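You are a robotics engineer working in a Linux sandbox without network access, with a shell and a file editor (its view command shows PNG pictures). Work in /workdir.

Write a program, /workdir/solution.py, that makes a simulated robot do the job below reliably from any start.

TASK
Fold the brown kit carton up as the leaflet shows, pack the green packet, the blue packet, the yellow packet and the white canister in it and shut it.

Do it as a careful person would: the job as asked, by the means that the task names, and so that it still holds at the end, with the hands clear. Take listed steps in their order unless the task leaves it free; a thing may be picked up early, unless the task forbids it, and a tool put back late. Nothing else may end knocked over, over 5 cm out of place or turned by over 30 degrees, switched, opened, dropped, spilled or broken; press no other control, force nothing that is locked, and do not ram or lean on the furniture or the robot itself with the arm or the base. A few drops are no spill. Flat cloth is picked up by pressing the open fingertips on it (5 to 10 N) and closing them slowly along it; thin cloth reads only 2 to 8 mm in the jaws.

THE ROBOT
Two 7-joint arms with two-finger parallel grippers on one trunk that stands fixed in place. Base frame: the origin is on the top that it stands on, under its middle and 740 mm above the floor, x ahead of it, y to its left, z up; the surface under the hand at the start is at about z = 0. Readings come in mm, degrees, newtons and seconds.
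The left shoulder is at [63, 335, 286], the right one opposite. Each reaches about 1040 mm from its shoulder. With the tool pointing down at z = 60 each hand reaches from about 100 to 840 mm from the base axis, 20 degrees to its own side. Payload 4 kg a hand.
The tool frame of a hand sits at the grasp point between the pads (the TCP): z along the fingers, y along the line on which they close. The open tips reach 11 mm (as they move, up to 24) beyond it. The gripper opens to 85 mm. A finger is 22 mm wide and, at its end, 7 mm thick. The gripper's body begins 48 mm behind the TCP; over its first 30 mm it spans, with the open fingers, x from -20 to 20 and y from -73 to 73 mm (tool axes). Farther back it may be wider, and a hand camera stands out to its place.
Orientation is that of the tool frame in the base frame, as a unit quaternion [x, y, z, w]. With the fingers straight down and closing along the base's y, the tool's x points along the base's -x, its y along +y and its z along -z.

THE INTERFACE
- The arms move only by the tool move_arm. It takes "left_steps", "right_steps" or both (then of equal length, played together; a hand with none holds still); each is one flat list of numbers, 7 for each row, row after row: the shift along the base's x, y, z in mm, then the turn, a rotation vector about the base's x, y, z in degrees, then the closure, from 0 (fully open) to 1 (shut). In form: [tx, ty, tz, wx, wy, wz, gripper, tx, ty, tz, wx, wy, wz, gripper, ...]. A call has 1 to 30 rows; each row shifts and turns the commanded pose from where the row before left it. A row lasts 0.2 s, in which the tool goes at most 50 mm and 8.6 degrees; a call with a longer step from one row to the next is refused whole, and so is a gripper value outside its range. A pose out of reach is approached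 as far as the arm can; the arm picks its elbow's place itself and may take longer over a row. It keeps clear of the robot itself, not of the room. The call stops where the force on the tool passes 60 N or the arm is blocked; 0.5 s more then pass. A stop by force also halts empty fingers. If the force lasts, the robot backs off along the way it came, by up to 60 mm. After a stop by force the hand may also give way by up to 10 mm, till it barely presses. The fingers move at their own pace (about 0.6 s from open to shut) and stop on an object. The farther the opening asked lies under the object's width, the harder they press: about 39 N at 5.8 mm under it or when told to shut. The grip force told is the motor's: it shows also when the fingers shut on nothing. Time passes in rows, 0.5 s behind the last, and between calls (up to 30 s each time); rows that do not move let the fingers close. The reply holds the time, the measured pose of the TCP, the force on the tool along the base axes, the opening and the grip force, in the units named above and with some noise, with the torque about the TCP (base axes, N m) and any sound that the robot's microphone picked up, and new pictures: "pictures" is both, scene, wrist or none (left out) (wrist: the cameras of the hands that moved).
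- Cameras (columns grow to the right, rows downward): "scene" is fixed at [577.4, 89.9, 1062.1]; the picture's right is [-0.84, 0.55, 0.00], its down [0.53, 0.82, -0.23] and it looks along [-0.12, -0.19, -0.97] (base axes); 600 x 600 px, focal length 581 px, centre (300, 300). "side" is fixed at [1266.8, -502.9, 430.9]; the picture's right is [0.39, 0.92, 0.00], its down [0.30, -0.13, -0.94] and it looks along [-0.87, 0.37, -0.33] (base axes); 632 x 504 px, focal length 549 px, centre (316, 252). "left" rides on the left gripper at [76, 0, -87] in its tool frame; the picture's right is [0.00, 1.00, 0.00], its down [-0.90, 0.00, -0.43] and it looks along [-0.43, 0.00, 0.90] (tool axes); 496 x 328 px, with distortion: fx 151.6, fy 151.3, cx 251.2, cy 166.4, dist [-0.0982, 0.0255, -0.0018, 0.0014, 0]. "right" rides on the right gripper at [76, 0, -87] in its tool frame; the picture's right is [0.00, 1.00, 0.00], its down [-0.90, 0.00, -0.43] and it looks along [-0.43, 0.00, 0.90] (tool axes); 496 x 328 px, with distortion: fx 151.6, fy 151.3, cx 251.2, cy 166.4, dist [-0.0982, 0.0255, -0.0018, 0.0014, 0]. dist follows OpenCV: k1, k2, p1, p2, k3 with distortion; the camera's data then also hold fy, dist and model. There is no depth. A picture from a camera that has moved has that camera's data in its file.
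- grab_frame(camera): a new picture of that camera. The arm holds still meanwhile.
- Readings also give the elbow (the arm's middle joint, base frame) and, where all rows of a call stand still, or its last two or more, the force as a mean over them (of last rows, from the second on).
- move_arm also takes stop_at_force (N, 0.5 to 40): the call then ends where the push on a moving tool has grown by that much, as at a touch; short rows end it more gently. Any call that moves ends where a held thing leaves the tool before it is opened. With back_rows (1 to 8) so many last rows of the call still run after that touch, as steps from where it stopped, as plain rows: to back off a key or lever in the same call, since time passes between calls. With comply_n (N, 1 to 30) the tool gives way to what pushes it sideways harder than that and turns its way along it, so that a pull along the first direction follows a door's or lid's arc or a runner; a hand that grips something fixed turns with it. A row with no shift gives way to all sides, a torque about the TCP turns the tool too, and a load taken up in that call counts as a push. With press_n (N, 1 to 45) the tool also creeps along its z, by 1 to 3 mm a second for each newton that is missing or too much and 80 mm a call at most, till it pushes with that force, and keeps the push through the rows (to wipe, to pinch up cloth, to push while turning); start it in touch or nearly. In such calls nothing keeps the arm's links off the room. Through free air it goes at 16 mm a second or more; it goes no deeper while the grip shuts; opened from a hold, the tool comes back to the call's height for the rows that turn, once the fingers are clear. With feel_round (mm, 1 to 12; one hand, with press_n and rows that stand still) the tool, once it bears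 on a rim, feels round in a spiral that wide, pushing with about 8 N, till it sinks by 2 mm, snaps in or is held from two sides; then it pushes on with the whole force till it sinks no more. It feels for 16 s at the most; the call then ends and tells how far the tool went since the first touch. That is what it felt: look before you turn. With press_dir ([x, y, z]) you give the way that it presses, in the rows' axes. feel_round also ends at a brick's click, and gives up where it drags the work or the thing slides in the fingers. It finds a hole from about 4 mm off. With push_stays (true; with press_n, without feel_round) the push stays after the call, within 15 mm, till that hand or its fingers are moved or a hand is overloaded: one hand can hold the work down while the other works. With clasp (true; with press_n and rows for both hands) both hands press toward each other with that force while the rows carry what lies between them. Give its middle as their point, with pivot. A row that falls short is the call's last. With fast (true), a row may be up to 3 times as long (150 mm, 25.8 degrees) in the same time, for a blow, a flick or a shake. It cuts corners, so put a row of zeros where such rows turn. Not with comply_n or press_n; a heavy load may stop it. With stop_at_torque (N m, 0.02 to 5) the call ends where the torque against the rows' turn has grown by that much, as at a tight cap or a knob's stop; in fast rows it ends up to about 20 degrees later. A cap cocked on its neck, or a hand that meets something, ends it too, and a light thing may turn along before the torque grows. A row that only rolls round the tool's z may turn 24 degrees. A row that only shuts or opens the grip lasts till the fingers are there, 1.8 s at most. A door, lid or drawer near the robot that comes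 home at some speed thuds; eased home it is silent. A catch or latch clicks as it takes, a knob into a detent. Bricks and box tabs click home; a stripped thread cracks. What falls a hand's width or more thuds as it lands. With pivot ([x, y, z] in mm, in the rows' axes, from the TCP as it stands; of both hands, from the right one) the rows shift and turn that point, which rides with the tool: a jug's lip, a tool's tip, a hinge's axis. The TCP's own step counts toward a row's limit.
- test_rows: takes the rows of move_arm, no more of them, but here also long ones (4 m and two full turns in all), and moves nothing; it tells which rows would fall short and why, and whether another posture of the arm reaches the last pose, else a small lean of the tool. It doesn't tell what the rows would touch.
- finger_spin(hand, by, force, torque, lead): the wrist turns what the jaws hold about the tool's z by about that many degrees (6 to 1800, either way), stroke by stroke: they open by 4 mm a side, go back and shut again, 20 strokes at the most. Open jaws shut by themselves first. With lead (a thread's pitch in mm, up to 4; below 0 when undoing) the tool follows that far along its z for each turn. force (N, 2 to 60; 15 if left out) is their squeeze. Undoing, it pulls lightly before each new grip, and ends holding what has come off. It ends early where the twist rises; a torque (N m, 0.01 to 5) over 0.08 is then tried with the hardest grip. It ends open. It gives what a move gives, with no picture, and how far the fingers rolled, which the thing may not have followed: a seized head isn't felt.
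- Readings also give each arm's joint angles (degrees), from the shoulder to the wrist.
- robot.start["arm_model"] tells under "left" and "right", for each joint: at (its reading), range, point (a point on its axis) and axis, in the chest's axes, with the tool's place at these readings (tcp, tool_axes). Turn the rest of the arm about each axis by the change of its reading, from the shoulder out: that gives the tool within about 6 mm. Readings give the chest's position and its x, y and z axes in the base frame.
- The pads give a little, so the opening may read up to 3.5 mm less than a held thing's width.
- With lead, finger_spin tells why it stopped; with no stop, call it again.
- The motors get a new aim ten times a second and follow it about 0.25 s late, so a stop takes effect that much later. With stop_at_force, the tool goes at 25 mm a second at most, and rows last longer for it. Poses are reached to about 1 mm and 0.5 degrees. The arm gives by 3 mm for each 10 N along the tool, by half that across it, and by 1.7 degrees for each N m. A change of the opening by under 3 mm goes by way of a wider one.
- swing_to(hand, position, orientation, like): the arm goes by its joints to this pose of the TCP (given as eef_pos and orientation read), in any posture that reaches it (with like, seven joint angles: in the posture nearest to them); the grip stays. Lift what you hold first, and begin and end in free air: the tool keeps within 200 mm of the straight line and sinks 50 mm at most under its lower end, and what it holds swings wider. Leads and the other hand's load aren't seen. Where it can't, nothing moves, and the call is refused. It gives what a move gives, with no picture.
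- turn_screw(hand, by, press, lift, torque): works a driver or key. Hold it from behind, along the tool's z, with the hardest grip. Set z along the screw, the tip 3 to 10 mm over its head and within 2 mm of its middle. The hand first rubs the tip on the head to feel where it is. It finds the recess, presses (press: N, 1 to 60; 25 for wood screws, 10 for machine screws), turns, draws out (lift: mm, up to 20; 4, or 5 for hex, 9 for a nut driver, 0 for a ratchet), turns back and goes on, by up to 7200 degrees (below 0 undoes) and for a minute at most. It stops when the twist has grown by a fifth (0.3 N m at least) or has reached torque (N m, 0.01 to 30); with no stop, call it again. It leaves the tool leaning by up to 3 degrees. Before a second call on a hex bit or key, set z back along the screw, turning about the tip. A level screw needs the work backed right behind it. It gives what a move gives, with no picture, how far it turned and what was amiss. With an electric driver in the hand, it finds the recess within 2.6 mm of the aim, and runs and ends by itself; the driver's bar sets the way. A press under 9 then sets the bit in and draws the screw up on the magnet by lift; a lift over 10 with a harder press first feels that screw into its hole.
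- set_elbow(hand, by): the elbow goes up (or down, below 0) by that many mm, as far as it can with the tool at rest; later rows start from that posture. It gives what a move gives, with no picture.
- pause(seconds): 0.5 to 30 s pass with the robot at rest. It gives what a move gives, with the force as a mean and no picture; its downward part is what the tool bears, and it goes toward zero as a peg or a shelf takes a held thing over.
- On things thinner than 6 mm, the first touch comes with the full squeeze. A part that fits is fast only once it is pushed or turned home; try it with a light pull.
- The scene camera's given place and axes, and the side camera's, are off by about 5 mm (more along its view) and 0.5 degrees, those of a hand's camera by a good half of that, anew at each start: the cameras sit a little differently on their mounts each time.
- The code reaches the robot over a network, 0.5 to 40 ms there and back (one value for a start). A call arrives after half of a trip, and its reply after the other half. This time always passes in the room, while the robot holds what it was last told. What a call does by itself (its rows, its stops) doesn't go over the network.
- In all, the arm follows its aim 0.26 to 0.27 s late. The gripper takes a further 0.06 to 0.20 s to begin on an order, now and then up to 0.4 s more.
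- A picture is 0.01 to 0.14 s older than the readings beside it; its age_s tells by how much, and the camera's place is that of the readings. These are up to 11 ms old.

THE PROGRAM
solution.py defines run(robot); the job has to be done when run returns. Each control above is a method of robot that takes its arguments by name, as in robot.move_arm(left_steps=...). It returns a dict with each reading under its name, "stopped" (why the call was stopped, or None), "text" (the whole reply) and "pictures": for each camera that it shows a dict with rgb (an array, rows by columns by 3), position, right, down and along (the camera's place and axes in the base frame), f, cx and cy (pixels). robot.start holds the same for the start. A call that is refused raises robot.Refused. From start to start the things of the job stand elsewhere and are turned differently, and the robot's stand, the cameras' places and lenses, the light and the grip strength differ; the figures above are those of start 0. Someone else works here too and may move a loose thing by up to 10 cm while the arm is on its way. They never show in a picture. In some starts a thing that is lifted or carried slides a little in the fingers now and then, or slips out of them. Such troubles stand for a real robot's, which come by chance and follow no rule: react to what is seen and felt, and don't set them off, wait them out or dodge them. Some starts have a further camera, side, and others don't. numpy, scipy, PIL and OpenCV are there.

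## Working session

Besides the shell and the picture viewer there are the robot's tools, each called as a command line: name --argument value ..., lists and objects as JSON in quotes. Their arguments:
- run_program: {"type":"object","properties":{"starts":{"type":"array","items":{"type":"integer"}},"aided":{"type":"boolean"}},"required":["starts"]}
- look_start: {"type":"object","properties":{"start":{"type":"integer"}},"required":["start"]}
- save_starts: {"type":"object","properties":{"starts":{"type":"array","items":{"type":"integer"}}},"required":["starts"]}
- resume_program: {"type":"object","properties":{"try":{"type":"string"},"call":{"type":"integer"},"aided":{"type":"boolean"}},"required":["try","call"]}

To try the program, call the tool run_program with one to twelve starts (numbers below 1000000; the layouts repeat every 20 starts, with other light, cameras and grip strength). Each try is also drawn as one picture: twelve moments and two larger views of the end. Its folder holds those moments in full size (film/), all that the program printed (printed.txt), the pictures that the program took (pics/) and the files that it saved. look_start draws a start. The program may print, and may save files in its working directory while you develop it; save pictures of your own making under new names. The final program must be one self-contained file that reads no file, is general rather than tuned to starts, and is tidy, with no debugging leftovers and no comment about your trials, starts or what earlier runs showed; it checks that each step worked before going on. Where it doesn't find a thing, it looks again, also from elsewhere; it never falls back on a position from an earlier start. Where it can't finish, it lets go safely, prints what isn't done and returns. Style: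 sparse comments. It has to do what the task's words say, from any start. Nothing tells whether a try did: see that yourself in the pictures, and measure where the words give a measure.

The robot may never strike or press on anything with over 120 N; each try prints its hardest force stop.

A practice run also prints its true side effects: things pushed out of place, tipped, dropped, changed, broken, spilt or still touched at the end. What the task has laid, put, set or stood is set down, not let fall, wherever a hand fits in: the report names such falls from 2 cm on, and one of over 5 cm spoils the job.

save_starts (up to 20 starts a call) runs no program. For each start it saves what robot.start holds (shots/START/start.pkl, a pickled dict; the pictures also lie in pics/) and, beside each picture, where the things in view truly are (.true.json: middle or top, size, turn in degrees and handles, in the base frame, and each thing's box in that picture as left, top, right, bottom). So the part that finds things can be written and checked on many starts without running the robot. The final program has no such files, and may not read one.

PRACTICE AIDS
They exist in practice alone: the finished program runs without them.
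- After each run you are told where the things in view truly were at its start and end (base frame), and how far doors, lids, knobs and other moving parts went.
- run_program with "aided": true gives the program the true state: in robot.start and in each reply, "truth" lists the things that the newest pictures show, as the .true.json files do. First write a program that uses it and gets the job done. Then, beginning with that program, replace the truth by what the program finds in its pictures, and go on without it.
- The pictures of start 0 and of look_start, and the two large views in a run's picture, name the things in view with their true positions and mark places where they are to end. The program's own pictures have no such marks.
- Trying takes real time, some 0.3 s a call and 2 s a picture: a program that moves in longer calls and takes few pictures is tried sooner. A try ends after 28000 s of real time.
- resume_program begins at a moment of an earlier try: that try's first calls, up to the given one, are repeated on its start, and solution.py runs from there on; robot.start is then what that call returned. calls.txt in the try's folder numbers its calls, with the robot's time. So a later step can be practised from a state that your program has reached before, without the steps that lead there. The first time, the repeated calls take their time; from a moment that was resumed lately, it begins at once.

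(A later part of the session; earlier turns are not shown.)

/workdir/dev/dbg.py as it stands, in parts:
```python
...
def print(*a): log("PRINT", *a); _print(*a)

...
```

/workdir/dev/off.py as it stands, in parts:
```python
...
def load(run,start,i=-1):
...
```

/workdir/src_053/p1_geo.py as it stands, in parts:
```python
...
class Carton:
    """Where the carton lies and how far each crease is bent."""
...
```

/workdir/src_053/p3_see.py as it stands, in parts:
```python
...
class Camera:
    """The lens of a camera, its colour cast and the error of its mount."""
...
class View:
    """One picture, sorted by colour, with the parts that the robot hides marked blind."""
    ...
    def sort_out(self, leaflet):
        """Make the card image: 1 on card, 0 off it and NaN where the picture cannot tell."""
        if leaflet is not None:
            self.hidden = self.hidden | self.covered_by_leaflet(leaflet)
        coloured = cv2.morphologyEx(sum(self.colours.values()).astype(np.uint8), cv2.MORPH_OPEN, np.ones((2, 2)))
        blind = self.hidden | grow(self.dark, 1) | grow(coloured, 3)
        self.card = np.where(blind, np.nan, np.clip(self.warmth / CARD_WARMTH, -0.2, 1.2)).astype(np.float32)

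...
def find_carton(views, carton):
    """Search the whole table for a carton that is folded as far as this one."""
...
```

```bash
cd /workdir; cat src/p3_see.py; cat dev/dbg.py; cat dev/mk.py dev/lg.sh dev/ed.py dev/off.py
```

```text
# ---------------------------------------------------------------- seeing

CARD_WARMTH = 0.13
CAMERA_DOUBT = {"scene": (6, 0.5), "side": (6, 0.5), "left": (2.5, 0.3), "right": (2.5, 0.3)}


def grow(mask, pixels):
    return cv2.dilate(mask.astype(np.uint8), np.ones((2 * pixels + 1,) * 2, np.uint8)) > 0


def fill(image, points, value):
    if np.isfinite(points).all():
        cv2.fillConvexPoly(image, np.round(16 * hull(points)).astype(np.int32), value, shift=4)


def sample(image, uv):
    flat = np.nan_to_num(uv, nan=-9).reshape(-1, 2)
    grid = np.resize(flat, (-(-len(flat) // 1024), 1024, 2)).astype(np.float32)
    values = cv2.remap(image, grid, None, cv2.INTER_LINEAR, borderValue=float("nan"))
    return values.ravel()[:len(flat)].reshape(uv.shape[:-1])


class Camera:
    """The lens of a camera, its colour cast and the error of its mount."""

    def __init__(self, name, picture):
        self.name = name
        self.focal = vec(picture["f"], picture.get("fy", picture["f"]))
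        self.centre = vec(picture["cx"], picture["cy"]) - 0.5
        self.dist = vec(*picture.get("dist", [0] * 5))
        self.error = np.zeros(6)
        rgb = picture["rgb"].reshape(-1, 3) + 1.0
        chroma = rgb / rgb.mean(1, keepdims=True)
        lit = (rgb.mean(1) > 50) & (rgb.max(1) < 245)
        self.cast = np.median(chroma[lit], 0)
        for _ in range(3):
            self.cast = np.median(chroma[lit & (np.abs(chroma - self.cast).max(1) < 0.05)], 0)
        rows, columns = picture["rgb"].shape[:2]
        self.coarse = self.rays(np.stack(np.meshgrid(np.arange(1.5, columns, 4), np.arange(1.5, rows, 4)), -1))

    def distort(self, xy):
        k1, k2, p1, p2, k3 = self.dist
        x, y = xy[..., 0], xy[..., 1]
        r2 = x * x + y * y
        scale = np.where(r2 < 9, 1 + r2 * (k1 + r2 * (k2 + r2 * k3)), np.nan)
        return np.stack([x * scale + 2 * p1 * x * y + p2 * (r2 + 2 * x * x),
                         y * scale + 2 * p2 * x * y + p1 * (r2 + 2 * y * y)], -1)

    def rays(self, uv):
        seen = (uv - self.centre) / self.focal
        xy = seen.copy()
        for _ in range(25):
            xy += 0.5 * np.nan_to_num(seen - self.distort(xy))
        rays = np.concatenate([xy, np.ones_like(xy[..., :1])], -1)
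        return rays / norm(rays)[..., None]


class View:
    """One picture, sorted by colour, with the parts that the robot hides marked blind."""

    def __init__(self, camera, picture, balls):
        self.camera = camera
        self.given = pose(np.column_stack([picture[k] for k in ("right", "down", "along")]), picture["position"])
        rgb = picture["rgb"].astype(np.float32) / camera.cast.astype(np.float32)
        self.bright = rgb.mean(2)
        red, green, blue = np.moveaxis(rgb / (3 * self.bright[..., None] + 6), -1, 0)
        self.warmth = red - blue
        self.neutral = np.maximum(np.abs(self.warmth), np.abs(green - 1 / 3)) < 0.05
        self.colours = {
            "green packet": green - np.maximum(red, blue) > 0.035,
            "blue packet": (blue - red > 0.09) & (self.bright > 0.25 * np.median(self.bright)),
            "yellow packet": (self.warmth > 0.08) & (green - blue > 0.6 * self.warmth + 0.016),
        }
        self.dark = (self.bright < 0.6 * np.median(self.bright)) & (self.warmth < 0.05)
        self.hidden = self.covered_by(balls)
        self.card = self.board = None

    def pose(self, error=None):
        error = self.camera.error if error is None else error
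        return self.given @ pose(Rotation.from_rotvec(np.radians(error[3:])).as_matrix(), error[:3])

    def project(self, points, error=None):
        T = self.pose(error)
        local = (points - T[:3, 3]) @ T[:3, :3]
        depth = np.where(local[..., 2:] > 5, local[..., 2:], np.nan)
        return self.camera.distort(local[..., :2] / depth) * self.camera.focal + self.camera.centre

    def point_at(self, uv, z):
        T = self.pose()
        ray = T[:3, :3] @ self.camera.rays(uv)
        return T[:3, 3] + ray * (z - T[2, 3]) / min(ray[2], -1e-3)

    def full_size(self, coarse):
        return cv2.resize(coarse.astype(np.uint8), self.bright.shape[::-1], interpolation=cv2.INTER_NEAREST) > 0

    def covered_by(self, balls):
        centres = apply(np.linalg.inv(self.given), balls[:, :3])
        along = self.camera.coarse @ centres.T
        return self.full_size(((along > 0) & (norm(centres) ** 2 - along ** 2 < balls[:, 3] ** 2)).any(-1))

    def covered_by_leaflet(self, leaflet, margin=20):
        T = np.linalg.inv(leaflet) @ self.pose()
        rays = self.camera.coarse @ T[:3, :3].T
        normals = vec(X, -X, Y, Z, -Z, (0, -0.883, 0.470))
        gaps = vec(210, 210, 96, 265, -margin, 85) + margin - normals @ T[:3, 3]
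        speed = rays @ normals.T + 1e-9
        enter, leave = np.where(speed < 0, gaps / speed, 0).max(-1), np.where(speed > 0, gaps / speed, 1e9).min(-1)
        return self.full_size(enter < leave)

    def sort_out(self, leaflet):
        """Make the card image: 1 on card, 0 off it and NaN where the picture cannot tell."""
        if leaflet is not None:
            self.hidden = self.hidden | self.covered_by_leaflet(leaflet)
        coloured = cv2.morphologyEx(sum(self.colours.values()).astype(np.uint8), cv2.MORPH_OPEN, np.ones((2, 2)))
        blind = self.hidden | grow(self.dark, 1) | grow(coloured, 3)
        self.card = np.where(blind, np.nan, np.clip(self.warmth / CARD_WARMTH, -0.2, 1.2)).astype(np.float32)

    def draw(self, slabs):
        """Number each pixel by the panel seen there, from 1."""
        image = np.zeros(self.bright.shape, np.uint8)
        eye = self.given[:3, 3]
        order = sorted(enumerate(slabs.values(), 1), key=lambda s: (s[1][..., 2].max() > 8, -norm(s[1].mean((0, 1)) - eye)))
        for number, slab in order:
            rim = slab + np.linspace(0, 1, 4, endpoint=False)[:, None, None, None] * (np.roll(slab, -1, 1) - slab)
            uv = self.project(rim.reshape(-1, 3))
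            uv = uv[np.isfinite(uv).all(1)]
            if len(uv) > 2:
                fill(image, uv, number)
        return image


def match_on_table(views, image_of, points, weights, cell):
    """The table pose at which weighted sample points best match an image of evidence (-1 to 1)."""
    xs, ys = np.arange(-700, 1300, cell), np.arange(-1400, 1400, cell)
    grid = np.stack(np.meshgrid(xs, ys, indexing="ij"), -1)
    images = [image_of(view) for view in views]
    maps = {}
    for z in set(points[:, 2]):
        spots = np.concatenate([grid, np.full(grid.shape[:2] + (1,), z)], -1)
        seen = np.stack([sample(image, view.project(spots)) for view, image in zip(views, images)])
        maps[z] = np.nansum(seen, 0) / (np.isfinite(seen).sum(0) + 0.5)
    rim = int(norm(points[:, :2]).max() / cell) + 1
    best = -np.inf, None
    for yaw in np.arange(0, 360, cell / 2):
        total = 0
        for (i, j), z, weight in zip(np.round(points @ turn(Z, yaw).T / cell).astype(int)[:, :2] + rim, points[:, 2], weights):
            total = total + weight * maps[z][i:len(xs) - 2 * rim + i, j:len(ys) - 2 * rim + j]
        i, j = np.unravel_index(total.argmax(), total.shape)
        if total[i, j] > best[0]:
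            best = total[i, j], vec(xs[i + rim], ys[j + rim], yaw)
    return best[0] / np.abs(weights).sum(), best[1]


def find_carton(views, carton):
    """Search the whole table for a carton that is folded as far as this one."""
    slabs = carton.moved((0, 0, 0)).slabs().values()
    grid = np.stack(np.meshgrid(np.arange(-325, 215, 20), np.arange(-170, 171, 20)), -1).reshape(-1, 2)
    away = np.stack([outside(hull(slab.reshape(-1, 3)), grid) for slab in slabs])
    heights = vec(*[10 * round(slab[..., 2].mean() / 10) + CARD for slab in slabs])
    points = np.column_stack([grid, np.where(away < 1, heights[:, None], CARD).max(0)])
    near = away.min(0) < 35
    score, place = match_on_table(views, lambda view: 2 * np.clip(view.card, 0, 1) - 1,
                                  points[near], np.where(away.min(0)[near] < 1, 1.0, -1.0), 10)
    return carton.moved(place) if score > 0.35 else None


def find_leaflet(views, carton):
    def paper(view):
        warm = np.clip((cv2.blur(view.warmth, (5, 5)) - 0.022) / 0.012, -1, 1)
        return np.where(view.hidden | view.dark | grow(view.draw(carton.slabs()), 4), np.nan, warm).astype(np.float32)

    across, up = np.meshgrid(np.linspace(-255, 255, 18), np.linspace(-0.08, 1.08, 8))
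    across, up = across.ravel(), up.ravel()
    points = np.column_stack([across, -96 + 141 * up - 10 * (up < 0), np.maximum(0, 265 * up)])
    on_board = (np.abs(across) < 210) & (up > 0) & (up < 1)
    score, place = match_on_table(views, paper, points, np.where(on_board, 1.0, -0.6), 12)
    return on_table(*place) if score > 0.22 else None


def outline_samples():
    names, ends = [], []
    for name, panel in PANELS.items():
        for a, b in zip(panel.outline, np.roll(panel.outline, -1, 0)):
            length = norm(b - a)
            for t in np.arange(5, length - 3, 7):
                names.append(name)
                ends.append((a + (b - a) * t / length, a + (b - a) * (t + 2) / length))
    return vec(*[list(PANELS).index(name) for name in names]).astype(int), vec(*ends)


EDGE_PANEL, EDGE_ENDS = outline_samples()


def panel_points(carton, panel, points):
    frames = carton.panel_frames()
    T = np.stack([frames[name] for name in PANELS])[panel]
    return (T[:, :3, :3] @ points[..., None])[..., 0] + T[:, :3, 3]


def measure_edges(view, carton, reach):
    """Find the carton's silhouette within reach pixels of where the model has it."""
    shape = (view.draw(carton.slabs()) > 0).astype(np.float32)
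    faces = np.stack([at_height(EDGE_ENDS[:, 0], z) for z in (0.1, CARD)])
    uv = np.stack([view.project(panel_points(carton, EDGE_PANEL, face)) for face in faces])
    ahead = view.project(panel_points(carton, EDGE_PANEL, at_height(EDGE_ENDS[:, 1], CARD))) - uv[1]
    normal = ahead[:, ::-1] * (1, -1) / norm(ahead)[:, None]
    normal *= np.where(sample(shape, uv[1] + 3 * normal) > sample(shape, uv[1] - 3 * normal), -1, 1)[:, None]
    outer = (((uv[1] - uv[0]) * normal).sum(1) > 0).astype(int), np.arange(len(normal))
    points, uv = faces[outer], uv[outer]
    model = sample(shape, uv[:, None] + vec(-4, -1.5, 1.7, 3, 5)[:, None] * normal[:, None])
    keep = (model[:, :2].min(1) > 0.6) & (model[:, 2:].max(1) < 0.3)
    steps = np.arange(-reach - 4, reach + 4.1, 0.5)
    windows = np.lib.stride_tricks.sliding_window_view(
        sample(view.card, uv[:, None] + steps[:, None] * normal[:, None]), 17, axis=1)
    drop = np.nan_to_num(windows[..., :8].mean(-1) - windows[..., 9:].mean(-1))
    at = (drop - 0.01 * np.abs(steps[8:-8])).argmax(1)
    window = windows[np.arange(len(at)), at]
    inner, beyond = window[:, :3].mean(1), window[:, -3:].mean(1)
    keep &= np.isfinite(window).all(1)
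    in_sight = keep.sum()
    keep &= (inner > 0.65) & (beyond < 0.3)
    cover = (window[keep] - beyond[keep, None]) / (inner - beyond)[keep, None]
    offset = steps[at[keep]] + 0.5 * cover.sum(1) - 0.25
    return EDGE_PANEL[keep], points[keep], normal[keep], (uv[keep] * normal[keep]).sum(1) + offset, in_sight


def fit_carton(views, carton, loose=(), calibrate=False, reaches=(8, 4, 2)):
    """Fit the carton's place, the loose bends and, if asked, the camera mounts to the silhouettes.

    Each picture may also shift a little. Gives the model and the share of the outline in sight that agrees with it.
    """
    cameras = list({view.camera for view in views}) if calibrate else []
    parts = np.cumsum((3, len(loose), 2 * len(views)))
    start = np.concatenate([carton.place, [carton.bends[name] for name in loose], np.zeros(2 * len(views) + 6 * len(cameras))])
    doubt = np.concatenate([(10, 10, 4), [5] * len(loose), [0.1 if calibrate else 0.35] * (2 * len(views)),
                            *[np.repeat(CAMERA_DOUBT[c.name], 3) for c in cameras]])
    x = np.concatenate([start[:parts[-1]], *[c.error for c in cameras]])

    def unpack(x):
        place, bends, shifts, errors = np.split(x, parts)
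        for camera, error in zip(cameras, errors.reshape(-1, 6)):
            camera.error = error
        return carton.moved(place).bent(dict(zip(loose, bends))), shifts.reshape(-1, 2)

    def misses(x):
        model, shifts = unpack(x)
        return np.nan_to_num(np.concatenate([((view.project(panel_points(model, panel, points)) + by) * normal).sum(1) - seen
                                             for view, by, (panel, points, normal, seen, _) in zip(views, shifts, edges)]))

    def residuals(x, scale):
        miss = misses(x)
        return np.r_[np.sign(miss) * scale * np.sqrt(np.log1p((miss / scale) ** 2)), 0.5 * (x - start) / doubt]

    for reach in reaches:
        edges = [measure_edges(view, unpack(x)[0], reach) for view in views]
        x = least_squares(residuals, x, bounds=(start - 5 * doubt, start + 5 * doubt), x_scale=doubt, max_nfev=12,
                          args=(0.25 * reach,)).x
    return unpack(x)[0], (np.abs(misses(x)) < 1.2).sum() / max(20, sum(e[-1] for e in edges))


def misfit(views, carton, regions):
    """How badly a model explains the pictures' colour and shading within the given regions."""
    slabs, total = carton.slabs(), 0.0
    for view, region in zip(views, regions):
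        panel = view.draw(slabs)[region]
        shade = np.log(view.bright[region] + 5)
        mean = np.bincount(panel, shade) / np.maximum(np.bincount(panel), 1)
        total += np.abs(np.clip(view.card[region], 0, 1) - (panel > 0)).sum()
        total += 3 * np.minimum(np.abs(shade - mean[panel]), 0.25).sum()
    return total


def choose(views, models):
    """The index of the model that the pictures bear out best."""
    regions = []
    for view in views:
        drawn = np.stack([view.draw(model.slabs()) for model in models])
        regions.append(grow((drawn != drawn[0]).any(0), 4) & np.isfinite(view.card))
    return int(np.argmin([misfit(views, model, regions) for model in models]))


def thing_outline(name):
    thing = THINGS[name]
    if thing.length == thing.width:
        return np.column_stack([cos(np.arange(0, 360, 30)), sin(np.arange(0, 360, 30))]) * thing.width / 2
    return rectangle(-thing.length, thing.length, -thing.width, thing.width) / 2


def blobs(mask):
    mask = cv2.morphologyEx(mask.astype(np.uint8), cv2.MORPH_CLOSE, np.ones((3, 3)))
    contours = cv2.findContours(mask, cv2.RETR_EXTERNAL, cv2.CHAIN_APPROX_SIMPLE)[0]
    pixel = rectangle(-0.3, 0.3, -0.3, 0.3)
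    return [hull((c + pixel).reshape(-1, 2)) for c in contours if cv2.contourArea(cv2.convexHull(c)) > 25]


def share(mask, polygon):
    inside = np.zeros(mask.shape, np.uint8)
    fill(inside, polygon, 1)
    return mask[inside > 0].mean()


def middle(polygon):
    m = cv2.moments(polygon.astype(np.float32))
    return vec(m["m10"], m["m01"]) / m["m00"]


def overlap(a, b):
    a, b = a.astype(np.float32), b.astype(np.float32)
< truncated lines 311-327 >
...utral & ~grow(packets, 1)), [0]
        shapes.append(at_height(outline, THING_HEIGHT))
    found = []
    for blob in candidates:
        centre, tried = middle(blob), []
        if np.isnan(sample(blind, blob)).any() or norm(view.point_at(centre, 0)) > 1100:
            continue
        for shape, yaw in itertools.product(shapes, yaws):
            spot = view.point_at(centre, shape[:, 2].mean())
            uv = view.project(apply(on_table(*spot[:2], yaw), shape))
            if np.isfinite(uv).all():
                drawn = hull(uv)
                off = middle(drawn) - centre
                tried.append((overlap(drawn - off, blob), yaw, *(centre - off), spot[2]))
        if tried and max(tried)[0] > 0.72:
            fit, yaw, u, v, z = max(tried)
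            spot, eye = view.point_at(vec(u, v), z), view.given[:3, 3]
            steep = eye[2] / norm(eye - spot)
            found.append(((fit - 0.68) * steep ** 2 * np.sqrt(cv2.contourArea(blob.astype(np.float32))), *spot[:2], yaw))
    return found


def find_things(views, carton, names):
    """The place (x, y, yaw) of each of these things that the views show."""
    raised = {name: slab for name, slab in carton.slabs().items() if slab[..., 2].max() > 60}
    seen = {name: [] for name in names}
    for view in views:
        blind = view.hidden | (view.draw(raised) > 0)
        blind[[0, 1, -2, -1]] = blind[:, [0, 1, -2, -1]] = True
        ground = cv2.medianBlur(np.clip(view.bright, 0, 255).astype(np.uint8), 61)
        white = (view.bright > 1.2 * np.maximum(ground, np.median(view.bright))) & (view.warmth < 0.09)
        for name in names:
            seen[name] += sightings(view, name, white, np.where(blind, np.nan, 0).astype(np.float32))
    places = {}
    for name in names:
        found = vec(*seen[name])
        if len(found):
            agree = norm(found[:, None, 1:3] - found[:, 1:3]) < 20
            weight, x, y, yaw = found[agree[(agree @ found[:, 0]).argmax()]].T
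            weight = weight ** 2 / (weight ** 2).sum()
            places[name] = vec(weight @ x, weight @ y, atan(weight @ sin(2 * yaw), weight @ cos(2 * yaw)) / 2)
    return places


import pickle, base64, traceback, time
np.set_printoptions(precision=1, suppress=True, linewidth=200)
TRUE = {"base": "", "front": "front wall", "top": "wall top", "inner": "inner wall", "back": "back wall", "lid": "lid", "flap": "flap"}
for _s, _n in ((1, "right"), (-1, "left")):
    TRUE.update({("side", _s): _n + " side", ("wing", _s): _n + " lid wing", ("ear", 1, _s): _n + " front ear", ("ear", -1, _s): _n + " back ear"})
def ab(n): return n[:2] if isinstance(n, str) else n[0][0] + "".join("+-"[k < 0] for k in n[1:])
TR = {}; LOG = []; SHOWN = {}
def log(*a):
    LOG.append(" ".join(map(str, a))); open("log.txt", "a").write(LOG[-1] + "\n")
def tbend(n):
    t = TR.get(TRUE[n]) or next((v for k, v in TR.items() if n == "flap" and "flap" in k), None)
    return t and t.get("now")
_call = Hands.call
def call(self, control, **k):
    self.n = getattr(self, "n", 0) + 1
    if self.n > 1150: raise RuntimeError("too many calls")
    try: r = _call(self, control, **k)
    except Setback as e: log("  REFUSED", e); raise
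    TR.update({t["name"].replace("brown kit carton", "").strip(): t for t in self.reading.get("truth", [])})
    extra = [l for l in self.reading["text"].split("\n") if l and control != "grab_frame" and not l.startswith(("time_s", "left_", "right_", "chest", "left joints", "right joints", "truth", "stops so"))]
    if extra: log("  !", self.n, control, str(extra)[:170])
    return r
Hands.call = call
_fit = fit_carton
def fit_carton(*a, **k):
    r = _fit(*a, **k); SHOWN["agree"] = r[1]; return r
def report(job, tag):
    c = job.carton; t = TR.get(""); out = [f"  {job.hands.n} {job.hands.reading['time_s']:.0f}s {tag} a{SHOWN.get('agree', 0):.2f}", c.place.round()]
    if t: out.append("err %s" % np.r_[(c.place[:2] - t["centre"][:2]) @ c.frame[:2, :2], wrap(c.place[2] - t["yaw"] + 90)])
    for n in list(PANELS)[1:]:
        tb = tbend(n); v = (c.bends[n], -999 if tb is None else tb)
        if np.abs(vec(*v) - SHOWN.get(n, (0, -999 if tb is None else 0))).max() > 2.5: SHOWN[n] = v; out.append(f"{ab(n)}={v[0]:.0f}" + ("" if tb is None else f"/{tb:.0f}"))
    log(*out)
def wrapm(name, before=None, after=None):
    f = getattr(Job, name)
    def g(self, *a, **k):
        if before: before(self, *a, **k)
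        r = f(self, *a, **k)
        if after: after(self, r, *a, **k)
        return r
    setattr(Job, name, g)
wrapm("look", after=lambda j, r, *a, **k: report(j, "look"))
wrapm("survey", after=lambda j, r: (report(j, "survey"), log("  cams", *[f"{n}{c.error}" for n, c in j.eyes.cameras.items()], "leaflet", None if j.planner.leaflet is None else (j.planner.leaflet[:2, 3], TR.get("carton leaflet", {}).get("centre")))))
_swing = Hands.swing
def swing(self, hand, T, q):
    before = self.angles(hand); _swing(self, hand, T, q)
    if np.abs(self.angles(hand) - q).max() > 20: log("  swing off", self.n, hand, q.round(), self.angles(hand).round())
    self.q = getattr(self, "q", {}); self.q[hand] = self.angles(hand)
Hands.swing = swing
_route = Planner.route
def route(self, hand, start, goal, obstacles):
    try: return _route(self, hand, start, goal, obstacles)
    except Setback: log("  noroute", hand, start.round(), goal.round()); pickle.dump((hand, start, goal, obstacles), open("noroute.pkl", "wb")); raise
Planner.route = route
def things(j, r, *a, **k):
    bad = [f"{n[0]}:{norm(p[:2] - TR[n]['centre'][:2]):.0f}/{wrap(2 * (p[2] - TR[n]['yaw'])) / 2 * (n[0] != 'w'):.0f}" for n, p in r.items() if n in TR]
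    if bad or not TR: log("    things", *bad, *([f"{n[0]}{p.round()}" for n, p in r.items()] if not TR else []))
wrapm("note_things", after=things)
wrapm("best_station", after=lambda j, r, st, steps, R: log("  station", r[0], {ab(k[0]): round(v) for k, v in R.items() if k[1:] == tuple(r[0])}))
wrapm("carry", before=lambda j, n, t, *a: log("  carry", n, j.things[n][1], vec(*t[0])))
wrapm("engage", after=lambda j, r, n: log("  engage", r[0], r[2], type(r[1]).__name__, "F", j.hands.force(r[0]).round()))
def did(j, r, hand, path, **k):
    C = j.carton.frame; T = np.linalg.inv(C) @ j.hands.pose(hand)
    log("      do", j.hands.n, hand[0], (T[:3, 3] + finger_reach(max(0, j.hands.width(hand))) * T[:3, 2]).round(1), "F", (j.hands.force(hand) @ C[:3, :3]).round(), "w%.1f" % j.hands.width(hand), "q3 %.0f>%.0f q6 %.0f" % (getattr(j.hands, "q", {}).get(hand, [0] * 7)[2], *j.hands.angles(hand)[[2, 5]]), *(["oF", (j.hands.force(other(hand)) @ C[:3, :3]).round()] if other(hand) not in j.parked else []), *peek(j))
PEEK = []
def peek(j):
    if not PEEK: return []
    for c in PEEK[0].split():
        if c in j.eyes.cameras: j.hands.call("grab_frame", camera=c)
    t = TR.get("")
    return [f"{ab(n)}={tbend(n)}" for n in PEEK[1:]] + ([((vec(*t["centre"]) - j.carton.frame[:3, 3]) @ j.carton.frame[:3, :3]).round()] if t else [])
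wrapm("do", after=did)
wrapm("raise_back", before=lambda j: PEEK.__setitem__(slice(None), ["scene side", "back", "lid"] if TR else []), after=lambda j, r: PEEK.clear())
wrapm("shut", before=lambda j: PEEK.__setitem__(slice(None), ["scene side", "back", "lid", "flap", ("wing", 1), ("wing", -1)] if TR else []))
_learn = Table.learn
def learn(self, spot, there): log("  probe", spot, there); _learn(self, spot, there)
Table.learn = learn
_print = print
def print(*a): log("PRINT", *a); _print(*a)

def snapshot(job, i):
    j = job
    return dict(i=i, t=j.hands.reading["time_s"], n=getattr(j.hands, "n", 0), aims={h: tuple(a) for h, a in j.hands.aims.items()}, carton=j.carton and (j.carton.place, j.carton.bends),
                table=j.table and (j.table.known, j.table.brinks), stage=j.stage and j.stage is TRAY_STAGE, things=dict(j.things), packed=list(j.packed), set=j.set, parked=set(j.parked),
                leaflet=j.planner.leaflet, cams={n: (c.error, c.cast) for n, c in j.eyes.cameras.items()})
def run(robot):
    hist, first = [], 0
    if RESUME:
        now = dict(robot.start); start = dict(RESUME["start"], **{k: v for k, v in now.items() if k != "pictures"})
        for p in start["pictures"].values(): p["rgb"] = np.full(p.pop("shape"), 120, np.uint8)
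        class R:
            def __getattr__(s, k): return start if k == "start" else getattr(robot, k)
        job = j = Job(R()); k = min(RESUME["hist"], key=lambda k: abs(k["t"] - now["time_s"])); first = k["i"]; hist = RESUME["hist"][:first]
        log("resumed", k["t"], now["time_s"]); j.hands.n = k["n"]
        j.hands.aims = {h: Aim(*a) for h, a in k["aims"].items()}; j.carton = Carton(*k["carton"]); j.table = Table(k["table"][0]); j.table.brinks = k["table"][1]
        j.stage = {None: None, True: TRAY_STAGE, False: LID_STAGE}[k["stage"]]; j.things, j.packed, j.parked = k["things"], k["packed"], k["parked"]
        j.planner.leaflet, j.planner.floor, j.set = k["leaflet"], 55, k.get("set", {})
        for n, (e, c) in k["cams"].items(): j.eyes.cameras[n].error, j.eyes.cameras[n].cast = e, c
        keep = RESUME_START
    else:
        job = Job(robot)
        keep = {k: robot.start[k] for k in ("arm_model", "chest position")}
        keep["pictures"] = {n: dict({k: v for k, v in p.items() if k != "rgb"}, shape=p["rgb"].shape) for n, p in robot.start["pictures"].items()}
    t0 = time.time()
    for i, (title, action, *args) in list(enumerate(job.steps()))[first:LAST]:
        hist.append(snapshot(job, i)); pickle.dump(dict(start=keep, hist=hist), open("state.pkl", "wb"))
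        log(f"STEP {i} call {hist[-1]['n']} t={hist[-1]['t']:.0f} real={time.time() - t0:.0f}", title, *args)
        try:
            job.attempt(action, *args) if RETRY else action(*args)
        except (GiveUp, Setback) as e:
            print("FAILED", i, title, args, repr(e)); return
        except Exception:
            print("CRASH", i, title, traceback.format_exc()[-900:]); return
    hist.append(snapshot(job, i + 1)); pickle.dump(dict(start=keep, hist=hist), open("state.pkl", "wb"))
    print("END call", job.hands.n, "real %.0f" % (time.time() - t0), *[f"{ab(n)}={tbend(n):.0f}" for n in list(PANELS)[1:] if tbend(n) is not None])
import sys,glob,base64,os
o=dict(a.split('=') for a in sys.argv[1:] if '=' in a)
src=''.join(open(f).read() for f in sorted(glob.glob('/workdir/src/p*.py')))
if 'final' not in sys.argv:
    src+=open('/workdir/dev/dbg.py').read()+f"\nLAST={o.get('last')}\nRETRY={o.get('retry',1)}\nRESUME=None\n"
    if 'res' in o:
        b=[open(glob.glob(f'/workdir/runs/{int(r.split("_")[0]):03d}_start'+(r.split("_")+["*"])[1])[0]+'/state.pkl','rb').read() for r in o['res'].split(',')]
        src+="_R=%r\n"%[base64.b64encode(x) for x in b]
        src+='''_run=run
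def run(robot):
    global RESUME, RESUME_START
    pick=min(_R,key=lambda b:min(abs(k["t"]-robot.start["time_s"]) for k in pickle.loads(base64.b64decode(b))["hist"]))
    RESUME=pickle.loads(base64.b64decode(pick)); RESUME_START=pickle.loads(base64.b64decode(pick))["start"]
    _run(robot)
'''
    if 'x' in o: src+=open(f"/workdir/dev/{o['x']}.py").read()
open('/workdir/solution.py','w').write(src); compile(src,'s','exec'); print(src.count('\n'),'lines')
#!/bin/bash
# lg.sh run[_start] [grep -v pattern] [tail]
r=${1%%_*}; s='*'; [[ $1 == *_* ]] && s=${1#*_}
for d in /workdir/runs/$(printf %03d $r)_start$s; do echo "== $(basename $d)"; grep -Ev "${2:-      do}" $d/log.txt | cut -c1-${W:-190} | tail -${3:-70}; done
def sub(f, a, b, n=1):
    s=open(f).read(); assert s.count(a)==n, (f, a, s.count(a)); open(f,'w').write(s.replace(a,b))
def between(f, a, b, new):
    s=open(f).read(); i=s.index(a); j=s.index(b,i+1) if b else len(s); open(f,'w').write(s[:i]+new+s[j:])
P1,P2,P3,P4,P5,P6=['/workdir/src/'+n+'.py' for n in 'p1_geo p2_arm p3_see p4_paths p5_move p6_job'.split()]
DBG='/workdir/dev/dbg.py'
import sys,pickle,glob,time,numpy as np
sys.path.insert(0,'/workdir/dev')
np.set_printoptions(precision=1,suppress=True,linewidth=200)
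g={}
for f in sorted(glob.glob('/workdir/src/p*.py')): exec(compile(open(f).read(),f,'exec'),g)
globals().update(g)
def load(run,start,i=-1):
    S=pickle.load(open(f'/workdir/runs/{run:03d}_start{start}/state.pkl','rb')); k=S['hist'][i]
    st=pickle.load(open(f'/workdir/shots/{start%20}/start.pkl','rb')); st.update({a:b for a,b in S['start'].items() if a!='pictures'})
    class R: start=st
    j=Job(R()); j.carton=Carton(*k['carton']); j.table=Table(k['table'][0]); j.table.brinks=[b[0] if isinstance(b,tuple) else b for b in k["table"][1]]
    j.things,j.packed=k['things'],k['packed']; j.planner.leaflet,j.planner.floor=k['leaflet'],55
    if k['i']>8: j.set=LOCKED; j.carton=j.carton.bent(LOCKED)
    for h in HANDS: put(j,h,j.planner.arms[h].poised(j.planner.arms[h].side*70,330,375))
    return j
def put(j,h,q):
    a=j.planner.arms[h]; e,w,p,ax=a.links(q); r=j.hands.reading=dict(j.hands.reading)
    r[h+'_eef_pos']=p; r[h+'_orientation']=Rotation.from_matrix(ax).as_quat(); r[h+'_elbow']=e; r[h+'_joint angles']=q*a.signs
def pairgap(a,b):
    d=norm(a[:,None]-b)-RADII[:,None]-RADII; i,k=np.unravel_index(d.argmin(),d.shape); return round(d.min()),int(i),int(k)
import json,os
def views_of(j,run,start,first,count=4):
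    """views from saved pictures numbered first.. ; arms taken as parked"""
    d=f'/workdir/runs/{run:03d}_start{start}'; S=pickle.load(open(d+'/state.pkl','rb')); cams=S['hist'][-1]['cams']; V=[]
    for n in range(first,first+count):
        for f in glob.glob(f'{d}/pics/{n:03d}_*.png'):
            name=f.split('_')[-1][:-4]; p=json.load(open(f[:-3]+'json')); p['rgb']=cv2.imread(f)[...,::-1]
            c=Camera(name,p); c.error,c.cast=cams[name]
            body=np.vstack([j.hands.balls(h)[len(HAND_BALLS)*(h==name):] for h in HANDS] if name not in HANDS else [np.zeros((1,4))])
            body[:,3]=np.minimum(body[:,3]+7,62)*(name not in HANDS)*j.mask
            v=View(c,p,body); v.sort_out(j.planner.leaflet); v.rgb=p['rgb']; V.append(v)
    return V
Job.mask=0
def overlay(V,carton,f='/workdir/tmp/m.png',size=480,reach=4):
    ims=[]
    for v in V:
        uv=v.project(np.vstack([s.reshape(-1,3) for s in carton.slabs().values()])); uv=uv[np.isfinite(uv).all(1)]
        c=(uv.min(0)+uv.max(0))/2; w=np.ptp(uv,axis=0).max()*0.55+5; s=size/(2*w); M=np.array([[s,0,size/2-s*c[0]],[0,s,size/2-s*c[1]]])
        im=cv2.warpAffine(v.rgb[...,::-1].copy(),M,(size,size),flags=cv2.INTER_CUBIC); im=cv2.convertScaleAbs(im,alpha=1.4); raw=im.copy()
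        for sl in carton.slabs().values():
            p=v.project(sl[1])
            if np.isfinite(p).all(): cv2.polylines(im,[np.round(p@M[:,:2].T+M[:,2]).astype(np.int32)],True,(0,255,0),1)
        panel,pts,nrm,seen,n=measure_edges(v,carton,reach); p=v.project(panel_points(carton,panel,pts)); q=p+nrm*(seen-(p*nrm).sum(1))[:,None]
        for a in q@M[:,:2].T+M[:,2]: cv2.circle(im,tuple(np.round(a).astype(int)),2,(0,0,255),-1)
        ims.append(np.vstack([raw,im]))
    cv2.imwrite(f,np.hstack(ims))
```

```bash
cd /workdir; sed -n 305,332p src/p3_see.py; W=200 dev/lg.sh 55_209 "      do" 22; W=200 dev/lg.sh 55_213 "      do" 16
```

```text
    m = cv2.moments(polygon.astype(np.float32))
    return vec(m["m10"], m["m01"]) / m["m00"]


def overlap(a, b):
    a, b = a.astype(np.float32), b.astype(np.float32)
    both = cv2.intersectConvexConvex(a, b)[0]
    return both / (cv2.contourArea(a) + cv2.contourArea(b) - both)


def sightings(view, name, white, blind):
    """Blobs that have the thing's colour and silhouette, as (weight, x, y, yaw)."""
    outline = thing_outline(name)
    shapes = [np.vstack([at_height(outline, 0), at_height(outline, THING_HEIGHT)])]
    if name in view.colours:
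        colour, yaws = view.colours[name], np.arange(0, 180, 4)
        candidates = [blob for blob in blobs(colour) + blobs(colour | white)
                      if share(colour, blob) > 0.2 and share(white, blob) > 0.06]
    else:
        packets = np.zeros(white.shape, np.uint8)
        for blob in itertools.chain(*map(blobs, view.colours.values())):
            fill(packets, blob, 1)
        candidates, yaws = blobs(white & view.neutral & ~grow(packets, 1)), [0]
        shapes.append(at_height(outline, THING_HEIGHT))
    found = []
    for blob in candidates:
        centre, tried = middle(blob), []
        if np.isnan(sample(blind, blob)).any() or norm(view.point_at(centre, 0)) > 1100:
== 055_start209
    things b:1/-0 y:1/-2 w:1/0
  carry blue packet [ 335.8 -653.9  -40. ] [368.5 -99.5 240.4]
  542 1008s look a0.99 [ 379. -140.  240.] err [ 1.5 -1.6 -0.6]
    things b:1/-0 y:1/-2 w:0/0
  ! 548 move_arm ["stopped in row 1 (right hand): the force on the tool changed by as much as was asked; the commanded pose now lies on the row's line, as far along as the tool got"]
  552 1027s look a0.98 [ 380. -141.  241.] err [ 1.7 -0.3 -0.4] fl=49/48
    things b:3/0
STEP 15 call 553 t=1031 real=1141 packing the yellow packet yellow packet
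  557 1031s look a0.99 [ 379. -140.  240.] err [ 1.1 -1.9 -0.5] e-+=106/88
    things y:1/-3 w:1/0
  carry yellow packet [149.9 126.8 -38.8] [ 390.8 -177.8  240.5]
  564 1041s look a0.99 [ 380. -141.  240.] err [ 1.4 -0.5 -0.5]
    things y:1/-0 w:1/0
  ! 570 move_arm ["stopped in row 1 (right hand): the force on the tool changed by as much as was asked; the commanded pose now lies on the row's line, as far along as the tool got"]
  574 1059s look a0.95 [ 379. -141.  241.] err [ 2.1 -0.7 -0.4] e--=86/88
    things w:2/0
    things w:2/0
    things w:1/0
    things w:1/0
    things w:0/0
    things w:1/0
PRINT FAILED 15 packing the yellow packet ['yellow packet'] GiveUp('the yellow packet is not to be seen')
== 055_start213
  carry yellow packet [148.5 124.9 -68. ] [200.  75. -68.]
  554 1012s look a0.99 [ 308. -224. -120.] err [0.7 1.7 0.2] e--=110/88
    things y:2/0 w:0/0
  ! 560 move_arm ["stopped in row 2 (right hand): the force on the tool changed by as much as was asked; the commanded pose now lies on the row's line, as far along as the tool got"]
  568 1036s look a0.97 [ 306. -223. -120.] err [ 0.9 -0.9  0.1]
    things y:2/1 w:1/0
  carry yellow packet [195.9  75.9 -68. ] [ 317.5 -261.4 -119.9]
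  574 1044s look a0.97 [ 306. -223. -120.] err [ 0.9 -1.   0.1] e--=113/88
    things y:2/1 w:1/0
  ! 580 move_arm ["stopped in row 2 (left hand): the force on the tool changed by as much as was asked; the commanded pose now lies on the row's line, as far along as the tool got"]
  584 1062s look a0.95 [ 308. -224. -120.] err [0.1 0.9 0.4] w+=79/88
    things w:0/0
    things w:3/0
    things w:0/0
    things w:2/0
PRINT FAILED 15 packing the yellow packet ['yellow packet'] GiveUp('the yellow packet is not to be seen')
```

```bash
cd /workdir; W=220 dev/lg.sh 55_214 "XXXX" 45; grep -n "leaflet" runs/055_start214/log.txt | cut -c1-300
```

```text
== 055_start214
      do 274 r [-40.6 -73.5 111. ] F [-0. -0.  0.] w38.2 q3 1>-1 q6 48 oF [ 2.  8. 35.]
  282 600s look a0.96 [441. -56.  42.] err [0.2 0.1 0.2] e++=92/88 e--=90/88
    things g:0/0 b:1/-4 y:1/-0 w:2/0
STEP 7 call 282 t=600 real=676 raising the front wall
  287 612s look a0.97 [441. -56.  42.] err [ 0.5 -0.   0.3]
      do 288 r [-16.1  -5.5   6. ] F [-10.  -0.  39.] w0.0 q3 26>4 q6 16
  294 621s look a0.89 [441. -55.  42.] err [0.  1.3 0.3] e++=88/88
  engage right left Press F [-8. -6. 39.]
      do 295 l [196.    0.3  40.4] F [-1.  0.  1.] w0.0 q3 1>0 q6 56 oF [-9. -0. 38.]
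      do 296 l [188.2   0.4  -1. ] F [ 8. -2. -3.] w0.0 q3 1>1 q6 50 oF [-9.  1. 38.]
      do 297 l [188.3   0.5  -1. ] F [11. -2. -3.] w0.0 q3 1>1 q6 49 oF [-8.  1. 39.]
      do 298 l [163.2  -0.   50.4] F [-0. -0. -1.] w0.0 q3 1>1 q6 55 oF [-9. -0. 38.]
      do 299 l [194.1  -0.6  50.8] F [-0. -0.  1.] w0.0 q3 1>1 q6 57 oF [-10.  -0.  39.]
      do 300 l [188.1   0.1  -0.5] F [ 8. -1. -2.] w0.0 q3 1>2 q6 50 oF [-9.  1. 38.]
      do 301 l [188.    0.1  -0.5] F [10. -1. -1.] w0.0 q3 1>2 q6 49 oF [-9.  0. 39.]
      do 302 l [163.8   0.2  49.4] F [0. 0. 0.] w0.0 q3 1>1 q6 55 oF [-9.  1. 39.]
      do 303 l [194.2   0.   49.4] F [ 0. -0.  0.] w0.0 q3 1>1 q6 56 oF [-9.  1. 38.]
      do 304 l [188.2  -0.4  -0.8] F [ 8. -1. -2.] w0.0 q3 1>1 q6 50 oF [-8.  0. 39.]
      do 305 l [188.2  -0.3  -0.7] F [11. -2. -2.] w0.0 q3 1>1 q6 49 oF [-8.  0. 38.]
      do 306 l [163.6   0.1  50.1] F [ 0. -1.  1.] w0.0 q3 1>0 q6 55 oF [-10.  -0.  38.]
      do 307 l [194.4   0.2  49.3] F [0. 0. 1.] w0.0 q3 1>0 q6 56 oF [-8.  2. 39.]
PRINT Setback: the fingers slide off the card's edge
  316 663s look a0.95 [440. -56.  42.] err [-0.5  0.4  0.3] e+-=92/88
      do 317 r [-16.1   6.3   6.2] F [-9. -0. 38.] w0.0 q3 -24>-8 q6 24
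  323 672s look a0.98 [441. -56.  42.] err [-0.4  0.6  0.2]
  engage right left Press F [-6. -4. 37.]
      do 324 l [195.6  -0.1  40.7] F [-0.  0.  0.] w0.0 q3 0>1 q6 56 oF [-8.  0. 38.]
      do 325 l [188.7   0.1  -0.5] F [ 9. -1. -1.] w0.0 q3 0>2 q6 50 oF [-8. -0. 36.]
      do 326 l [164.9  -0.5  49.7] F [-0.  0. -1.] w0.0 q3 0>1 q6 55 oF [-9.  0. 38.]
      do 327 l [193.3  -0.5  50.1] F [0. 1. 1.] w0.0 q3 0>1 q6 57 oF [-8.  1. 38.]
      do 328 l [188.8  -0.2  -1.2] F [ 8. -1. -1.] w0.0 q3 0>1 q6 50 oF [-7.  1. 37.]
      do 329 l [188.8  -0.2  -1.2] F [11.  0. -2.] w0.0 q3 0>1 q6 50 oF [-8.  2. 37.]
      do 330 l [163.7  -0.1  50.2] F [-1. -0. -1.] w0.0 q3 0>0 q6 55 oF [-8.  1. 38.]
      do 331 l [193.7  -0.4  50.6] F [0. 0. 0.] w0.0 q3 0>0 q6 57 oF [-8.  0. 38.]
      do 332 l [188.8  -0.1  -1.2] F [ 8. -1. -2.] w0.0 q3 0>1 q6 50 oF [-8.  1. 37.]
      do 333 l [188.8  -0.1  -1.1] F [10. -1. -2.] w0.0 q3 0>2 q6 50 oF [-9.  0. 38.]
      do 334 l [162.6  -1.1  49.9] F [-0.  0.  0.] w0.0 q3 0>1 q6 55 oF [-6.  1. 37.]
      do 335 l [194.2  -0.1  49.6] F [ 0. -0.  0.] w0.0 q3 0>1 q6 57 oF [-6.  1. 37.]
PRINT Setback: the fingers slide off the card's edge
  ! 342 swing_to ['stopped (right hand): the force on the tool passed its limit at 74 N (the readings are from after the stop); the commanded pose is now the measured one']
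PRINT Setback: the arm was stopped: stopped (right hand): the force on the tool passed its limit at 74 N (the readings are from after the stop); the commanded pose is now the measured one
  ! 345 swing_to ['heard: thud']
  347 722s look a0.80 [374.  96.  53.] err [ 0.4  1.  -0.5]
PRINT Setback: the carton has moved
PRINT FAILED 7 raising the front wall [] GiveUp('the carton has moved')
4:  cams scene[-1.   2.1 -5.8 -0.2 -0.  -0.2] right[ 0.1  1.2  2.8  0.1 -0.1  0.1] left[-2.9 -1.2  5.4 -0.1  0.2  0.2] side[-1.3 -0.8 -7.8  0.1  0.  -0.3] leaflet None
```

```bash
cd /workdir; grep -H "cams" runs/055_start*/log.txt | sed 's/cams.*leaflet/leaflet/' | cut -c1-200; ls runs/055_start214/pics | head -40 | tr '\n' ' '; python3 - <<'E'
import cv2,glob,numpy as np
fs=sorted(glob.glob('/workdir/runs/055_start214/pics/*.png'))
fs=[f for f in fs if int(f.split('/')[-1][:3])<=12]
print([f.split('/')[-1] for f in fs])
ims=[cv2.resize(cv2.imread(f),(400,300)) for f in fs[4:16]]
while len(ims)%4: ims.append(ims[0]*0)
cv2.imwrite('/workdir/tmp/m.png',np.vstack([np.hstack(ims[i:i+4]) for i in range(0,len(ims),4)]))
E
```

```text
runs/055_start202/log.txt:  leaflet (array([ 404., -632.]), [411.0, -635.0, 133.0])
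runs/055_start204/log.txt:  leaflet (array([ -40., -656.]), [-34.0, -657.0, 133.0])
runs/055_start205/log.txt:  leaflet (array([ 488., -488.]), [493.0, -473.0, 133.0])
runs/055_start208/log.txt:  leaflet (array([ 476., -548.]), [478.0, -550.0, 133.0])
runs/055_start209/log.txt:  leaflet (array([  56., -752.]), [72.0, -752.0, 133.0])
runs/055_start211/log.txt:  leaflet (array([452., 400.]), [437.0, 409.0, 133.0])
runs/055_start212/log.txt:  leaflet (array([ 440., -596.]), [450.0, -583.0, 133.0])
runs/055_start213/log.txt:  leaflet (array([ 296., -572.]), [294.0, -560.0, 133.0])
runs/055_start214/log.txt:  leaflet None
runs/055_start215/log.txt:  leaflet (array([ 308., -524.]), [317.0, -525.0, 133.0])
runs/055_start216/log.txt:  leaflet (array([ 380., -524.]), [377.0, -514.0, 133.0])
runs/055_start219/log.txt:  leaflet (array([ 356., -500.]), [363.0, -499.0, 133.0])
000_left.json 000_left.png 000_right.json 000_right.png 000_scene.json 000_scene.png 000_side.json 000_side.png 007_scene.json 007_scene.png 008_right.json 008_right.png 009_left.json 009_left.png 010_side.json 010_side.png 012_left.json 012_left.png 016_left.json 016_left.png 020_right.json 020_right.png 024_right.json 024_right.png 028_left.json 028_left.png 032_left.json 032_left.png 036_right.json 036_right.png 040_right.json 040_right.png 045_left.json 045_left.png 049_left.json 049_left.png 053_right.json 053_right.png 057_right.json 057_right.png ['000_left.png', '000_right.png', '000_scene.png', '000_side.png', '007_scene.png', '008_right.png', '009_left.png', '010_side.png', '012_left.png']
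```

View /workdir/tmp/m.png

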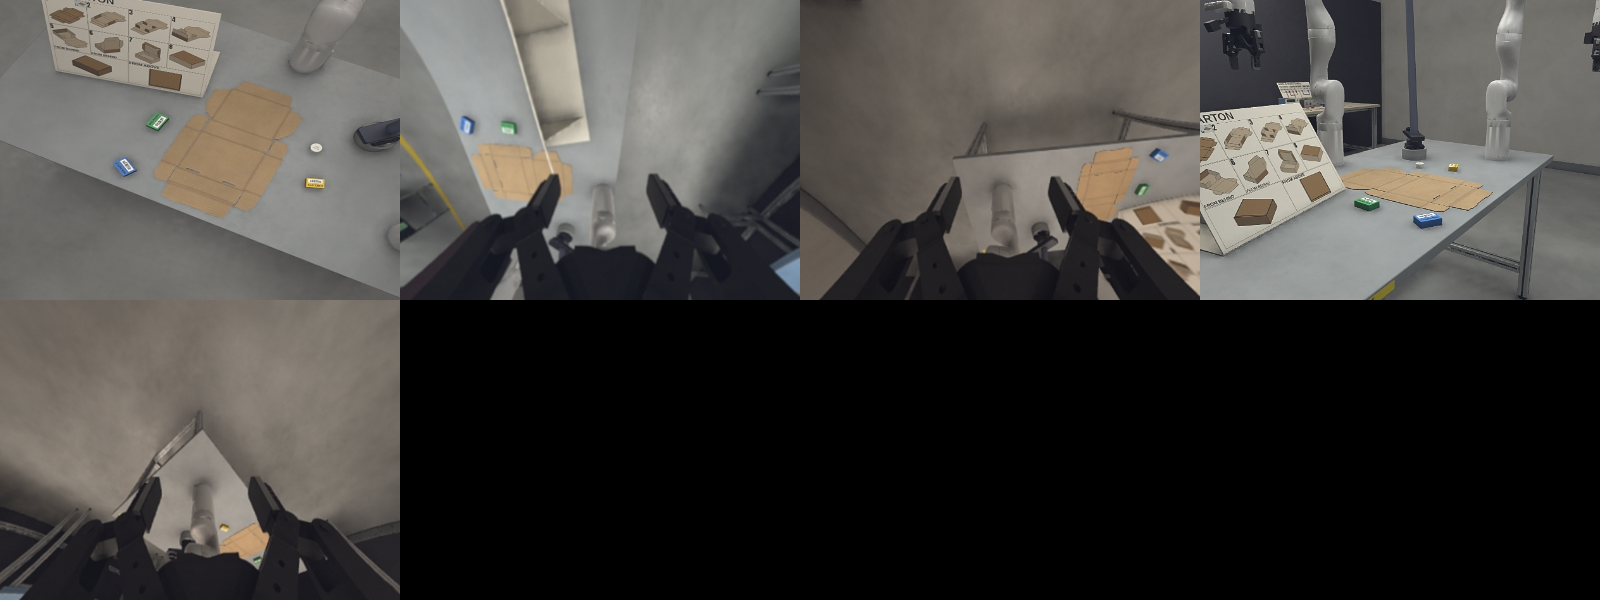

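```bash
cd /workdir; head -30 runs/055_start214/calls.txt | cut -c1-200; cat runs/055_start214/pics/008_right.json | head -c 900; ls shots; cat > tmp/lf.py <<'E'
from off import *
def vs(run,start,last=26):
    d=f'/workdir/runs/{run:03d}_start{start}'; V=[]; cams={}
    for f in sorted(glob.glob(d+'/pics/*.png')):
        n=int(f.split('/')[-1][:3]); name=f.split('_')[-1][:-4]
        if n>last: break
        p=json.load(open(f[:-3]+'json')); p['rgb']=cv2.imread(f)[...,::-1]
        if n==0: cams[name]=Camera(name,p); continue
        v=View(cams[name],p,np.zeros((1,4))); v.sort_out(None); v.rgb=p['rgb']; V.append(v)
    return V
if __name__=='__main__':
    V=vs(55,214); c=find_carton(V,Carton((0,0,0))); print(c.place,[v.camera.name for v in V],{v.camera.name:(v.camera.cast*100).round() for v in V})
    ims=[]
    for v in V:
        w=np.clip((cv2.blur(v.warmth,(5,5))-0.022)/0.012,-1,1)
        ims.append(np.vstack([cv2.resize(v.rgb[...,::-1],(240,200)),cv2.resize(cv2.cvtColor((127+127*w).astype(np.uint8),8),(240,200))]))
    cv2.imwrite('/workdir/tmp/m.png',np.hstack(ims))
E
cd tmp; PYTHONPATH=../dev python3 lf.py
```

```text
1 1.2 s move_arm
2 2.1 s move_arm
3 9.8 s swing_to
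4 17.8 s swing_to
5 17.8 s grab_frame
6 17.9 s grab_frame
7 18.0 s grab_frame
8 18.0 s grab_frame
9 21.6 s swing_to
10 21.6 s grab_frame
11 24.2 s swing_to
12 26.8 s swing_to
13 26.8 s grab_frame
14 29.5 s swing_to
15 32.4 s swing_to
16 32.5 s grab_frame
17 35.5 s swing_to
18 38.3 s swing_to
19 38.3 s grab_frame
20 41.0 s swing_to
21 44.3 s swing_to
22 44.3 s grab_frame
23 47.3 s swing_to
24 50.0 s swing_to
25 50.0 s grab_frame
26 53.9 s swing_to
27 56.1 s swing_to
28 56.1 s grab_frame
29 58.9 s swing_to
30 61.7 s swing_to
{"position": [370.9, -590.1, 461.3], "right": [-0.6416, -0.767, 0.0009], "down": [-0.6926, 0.5798, 0.4291], "along": [-0.3296, 0.2746, -0.9033], "f": 151.6, "cx": 251.2, "cy": 166.4, "fy": 151.3, "dist": [-0.0982, 0.0255, -0.0018, 0.0014, 0], "model": "radial", "age_s": 0.026}0
1
10
11
12
13
14
15
16
17
18
19
2
3
4
5
6
7
8
9Traceback (most recent call last):
  File "/workdir/tmp/lf.py", line 1, in <module>
    from off import *
  File "/workdir/dev/off.py", line 5, in <module>
    for f in sorted(glob.glob('/workdir/src/p*.py')): exec(compile(open(f).read(),f,'exec'),g)
                                                      ~~~~^^^^^^^^^^^^^^^^^^^^^^^^^^^^^^^^^^^^
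  File "/workdir/src/p1_geo.py", line 10, in <module>
    import cv2
ModuleNotFoundError: No module named 'cv2'
```

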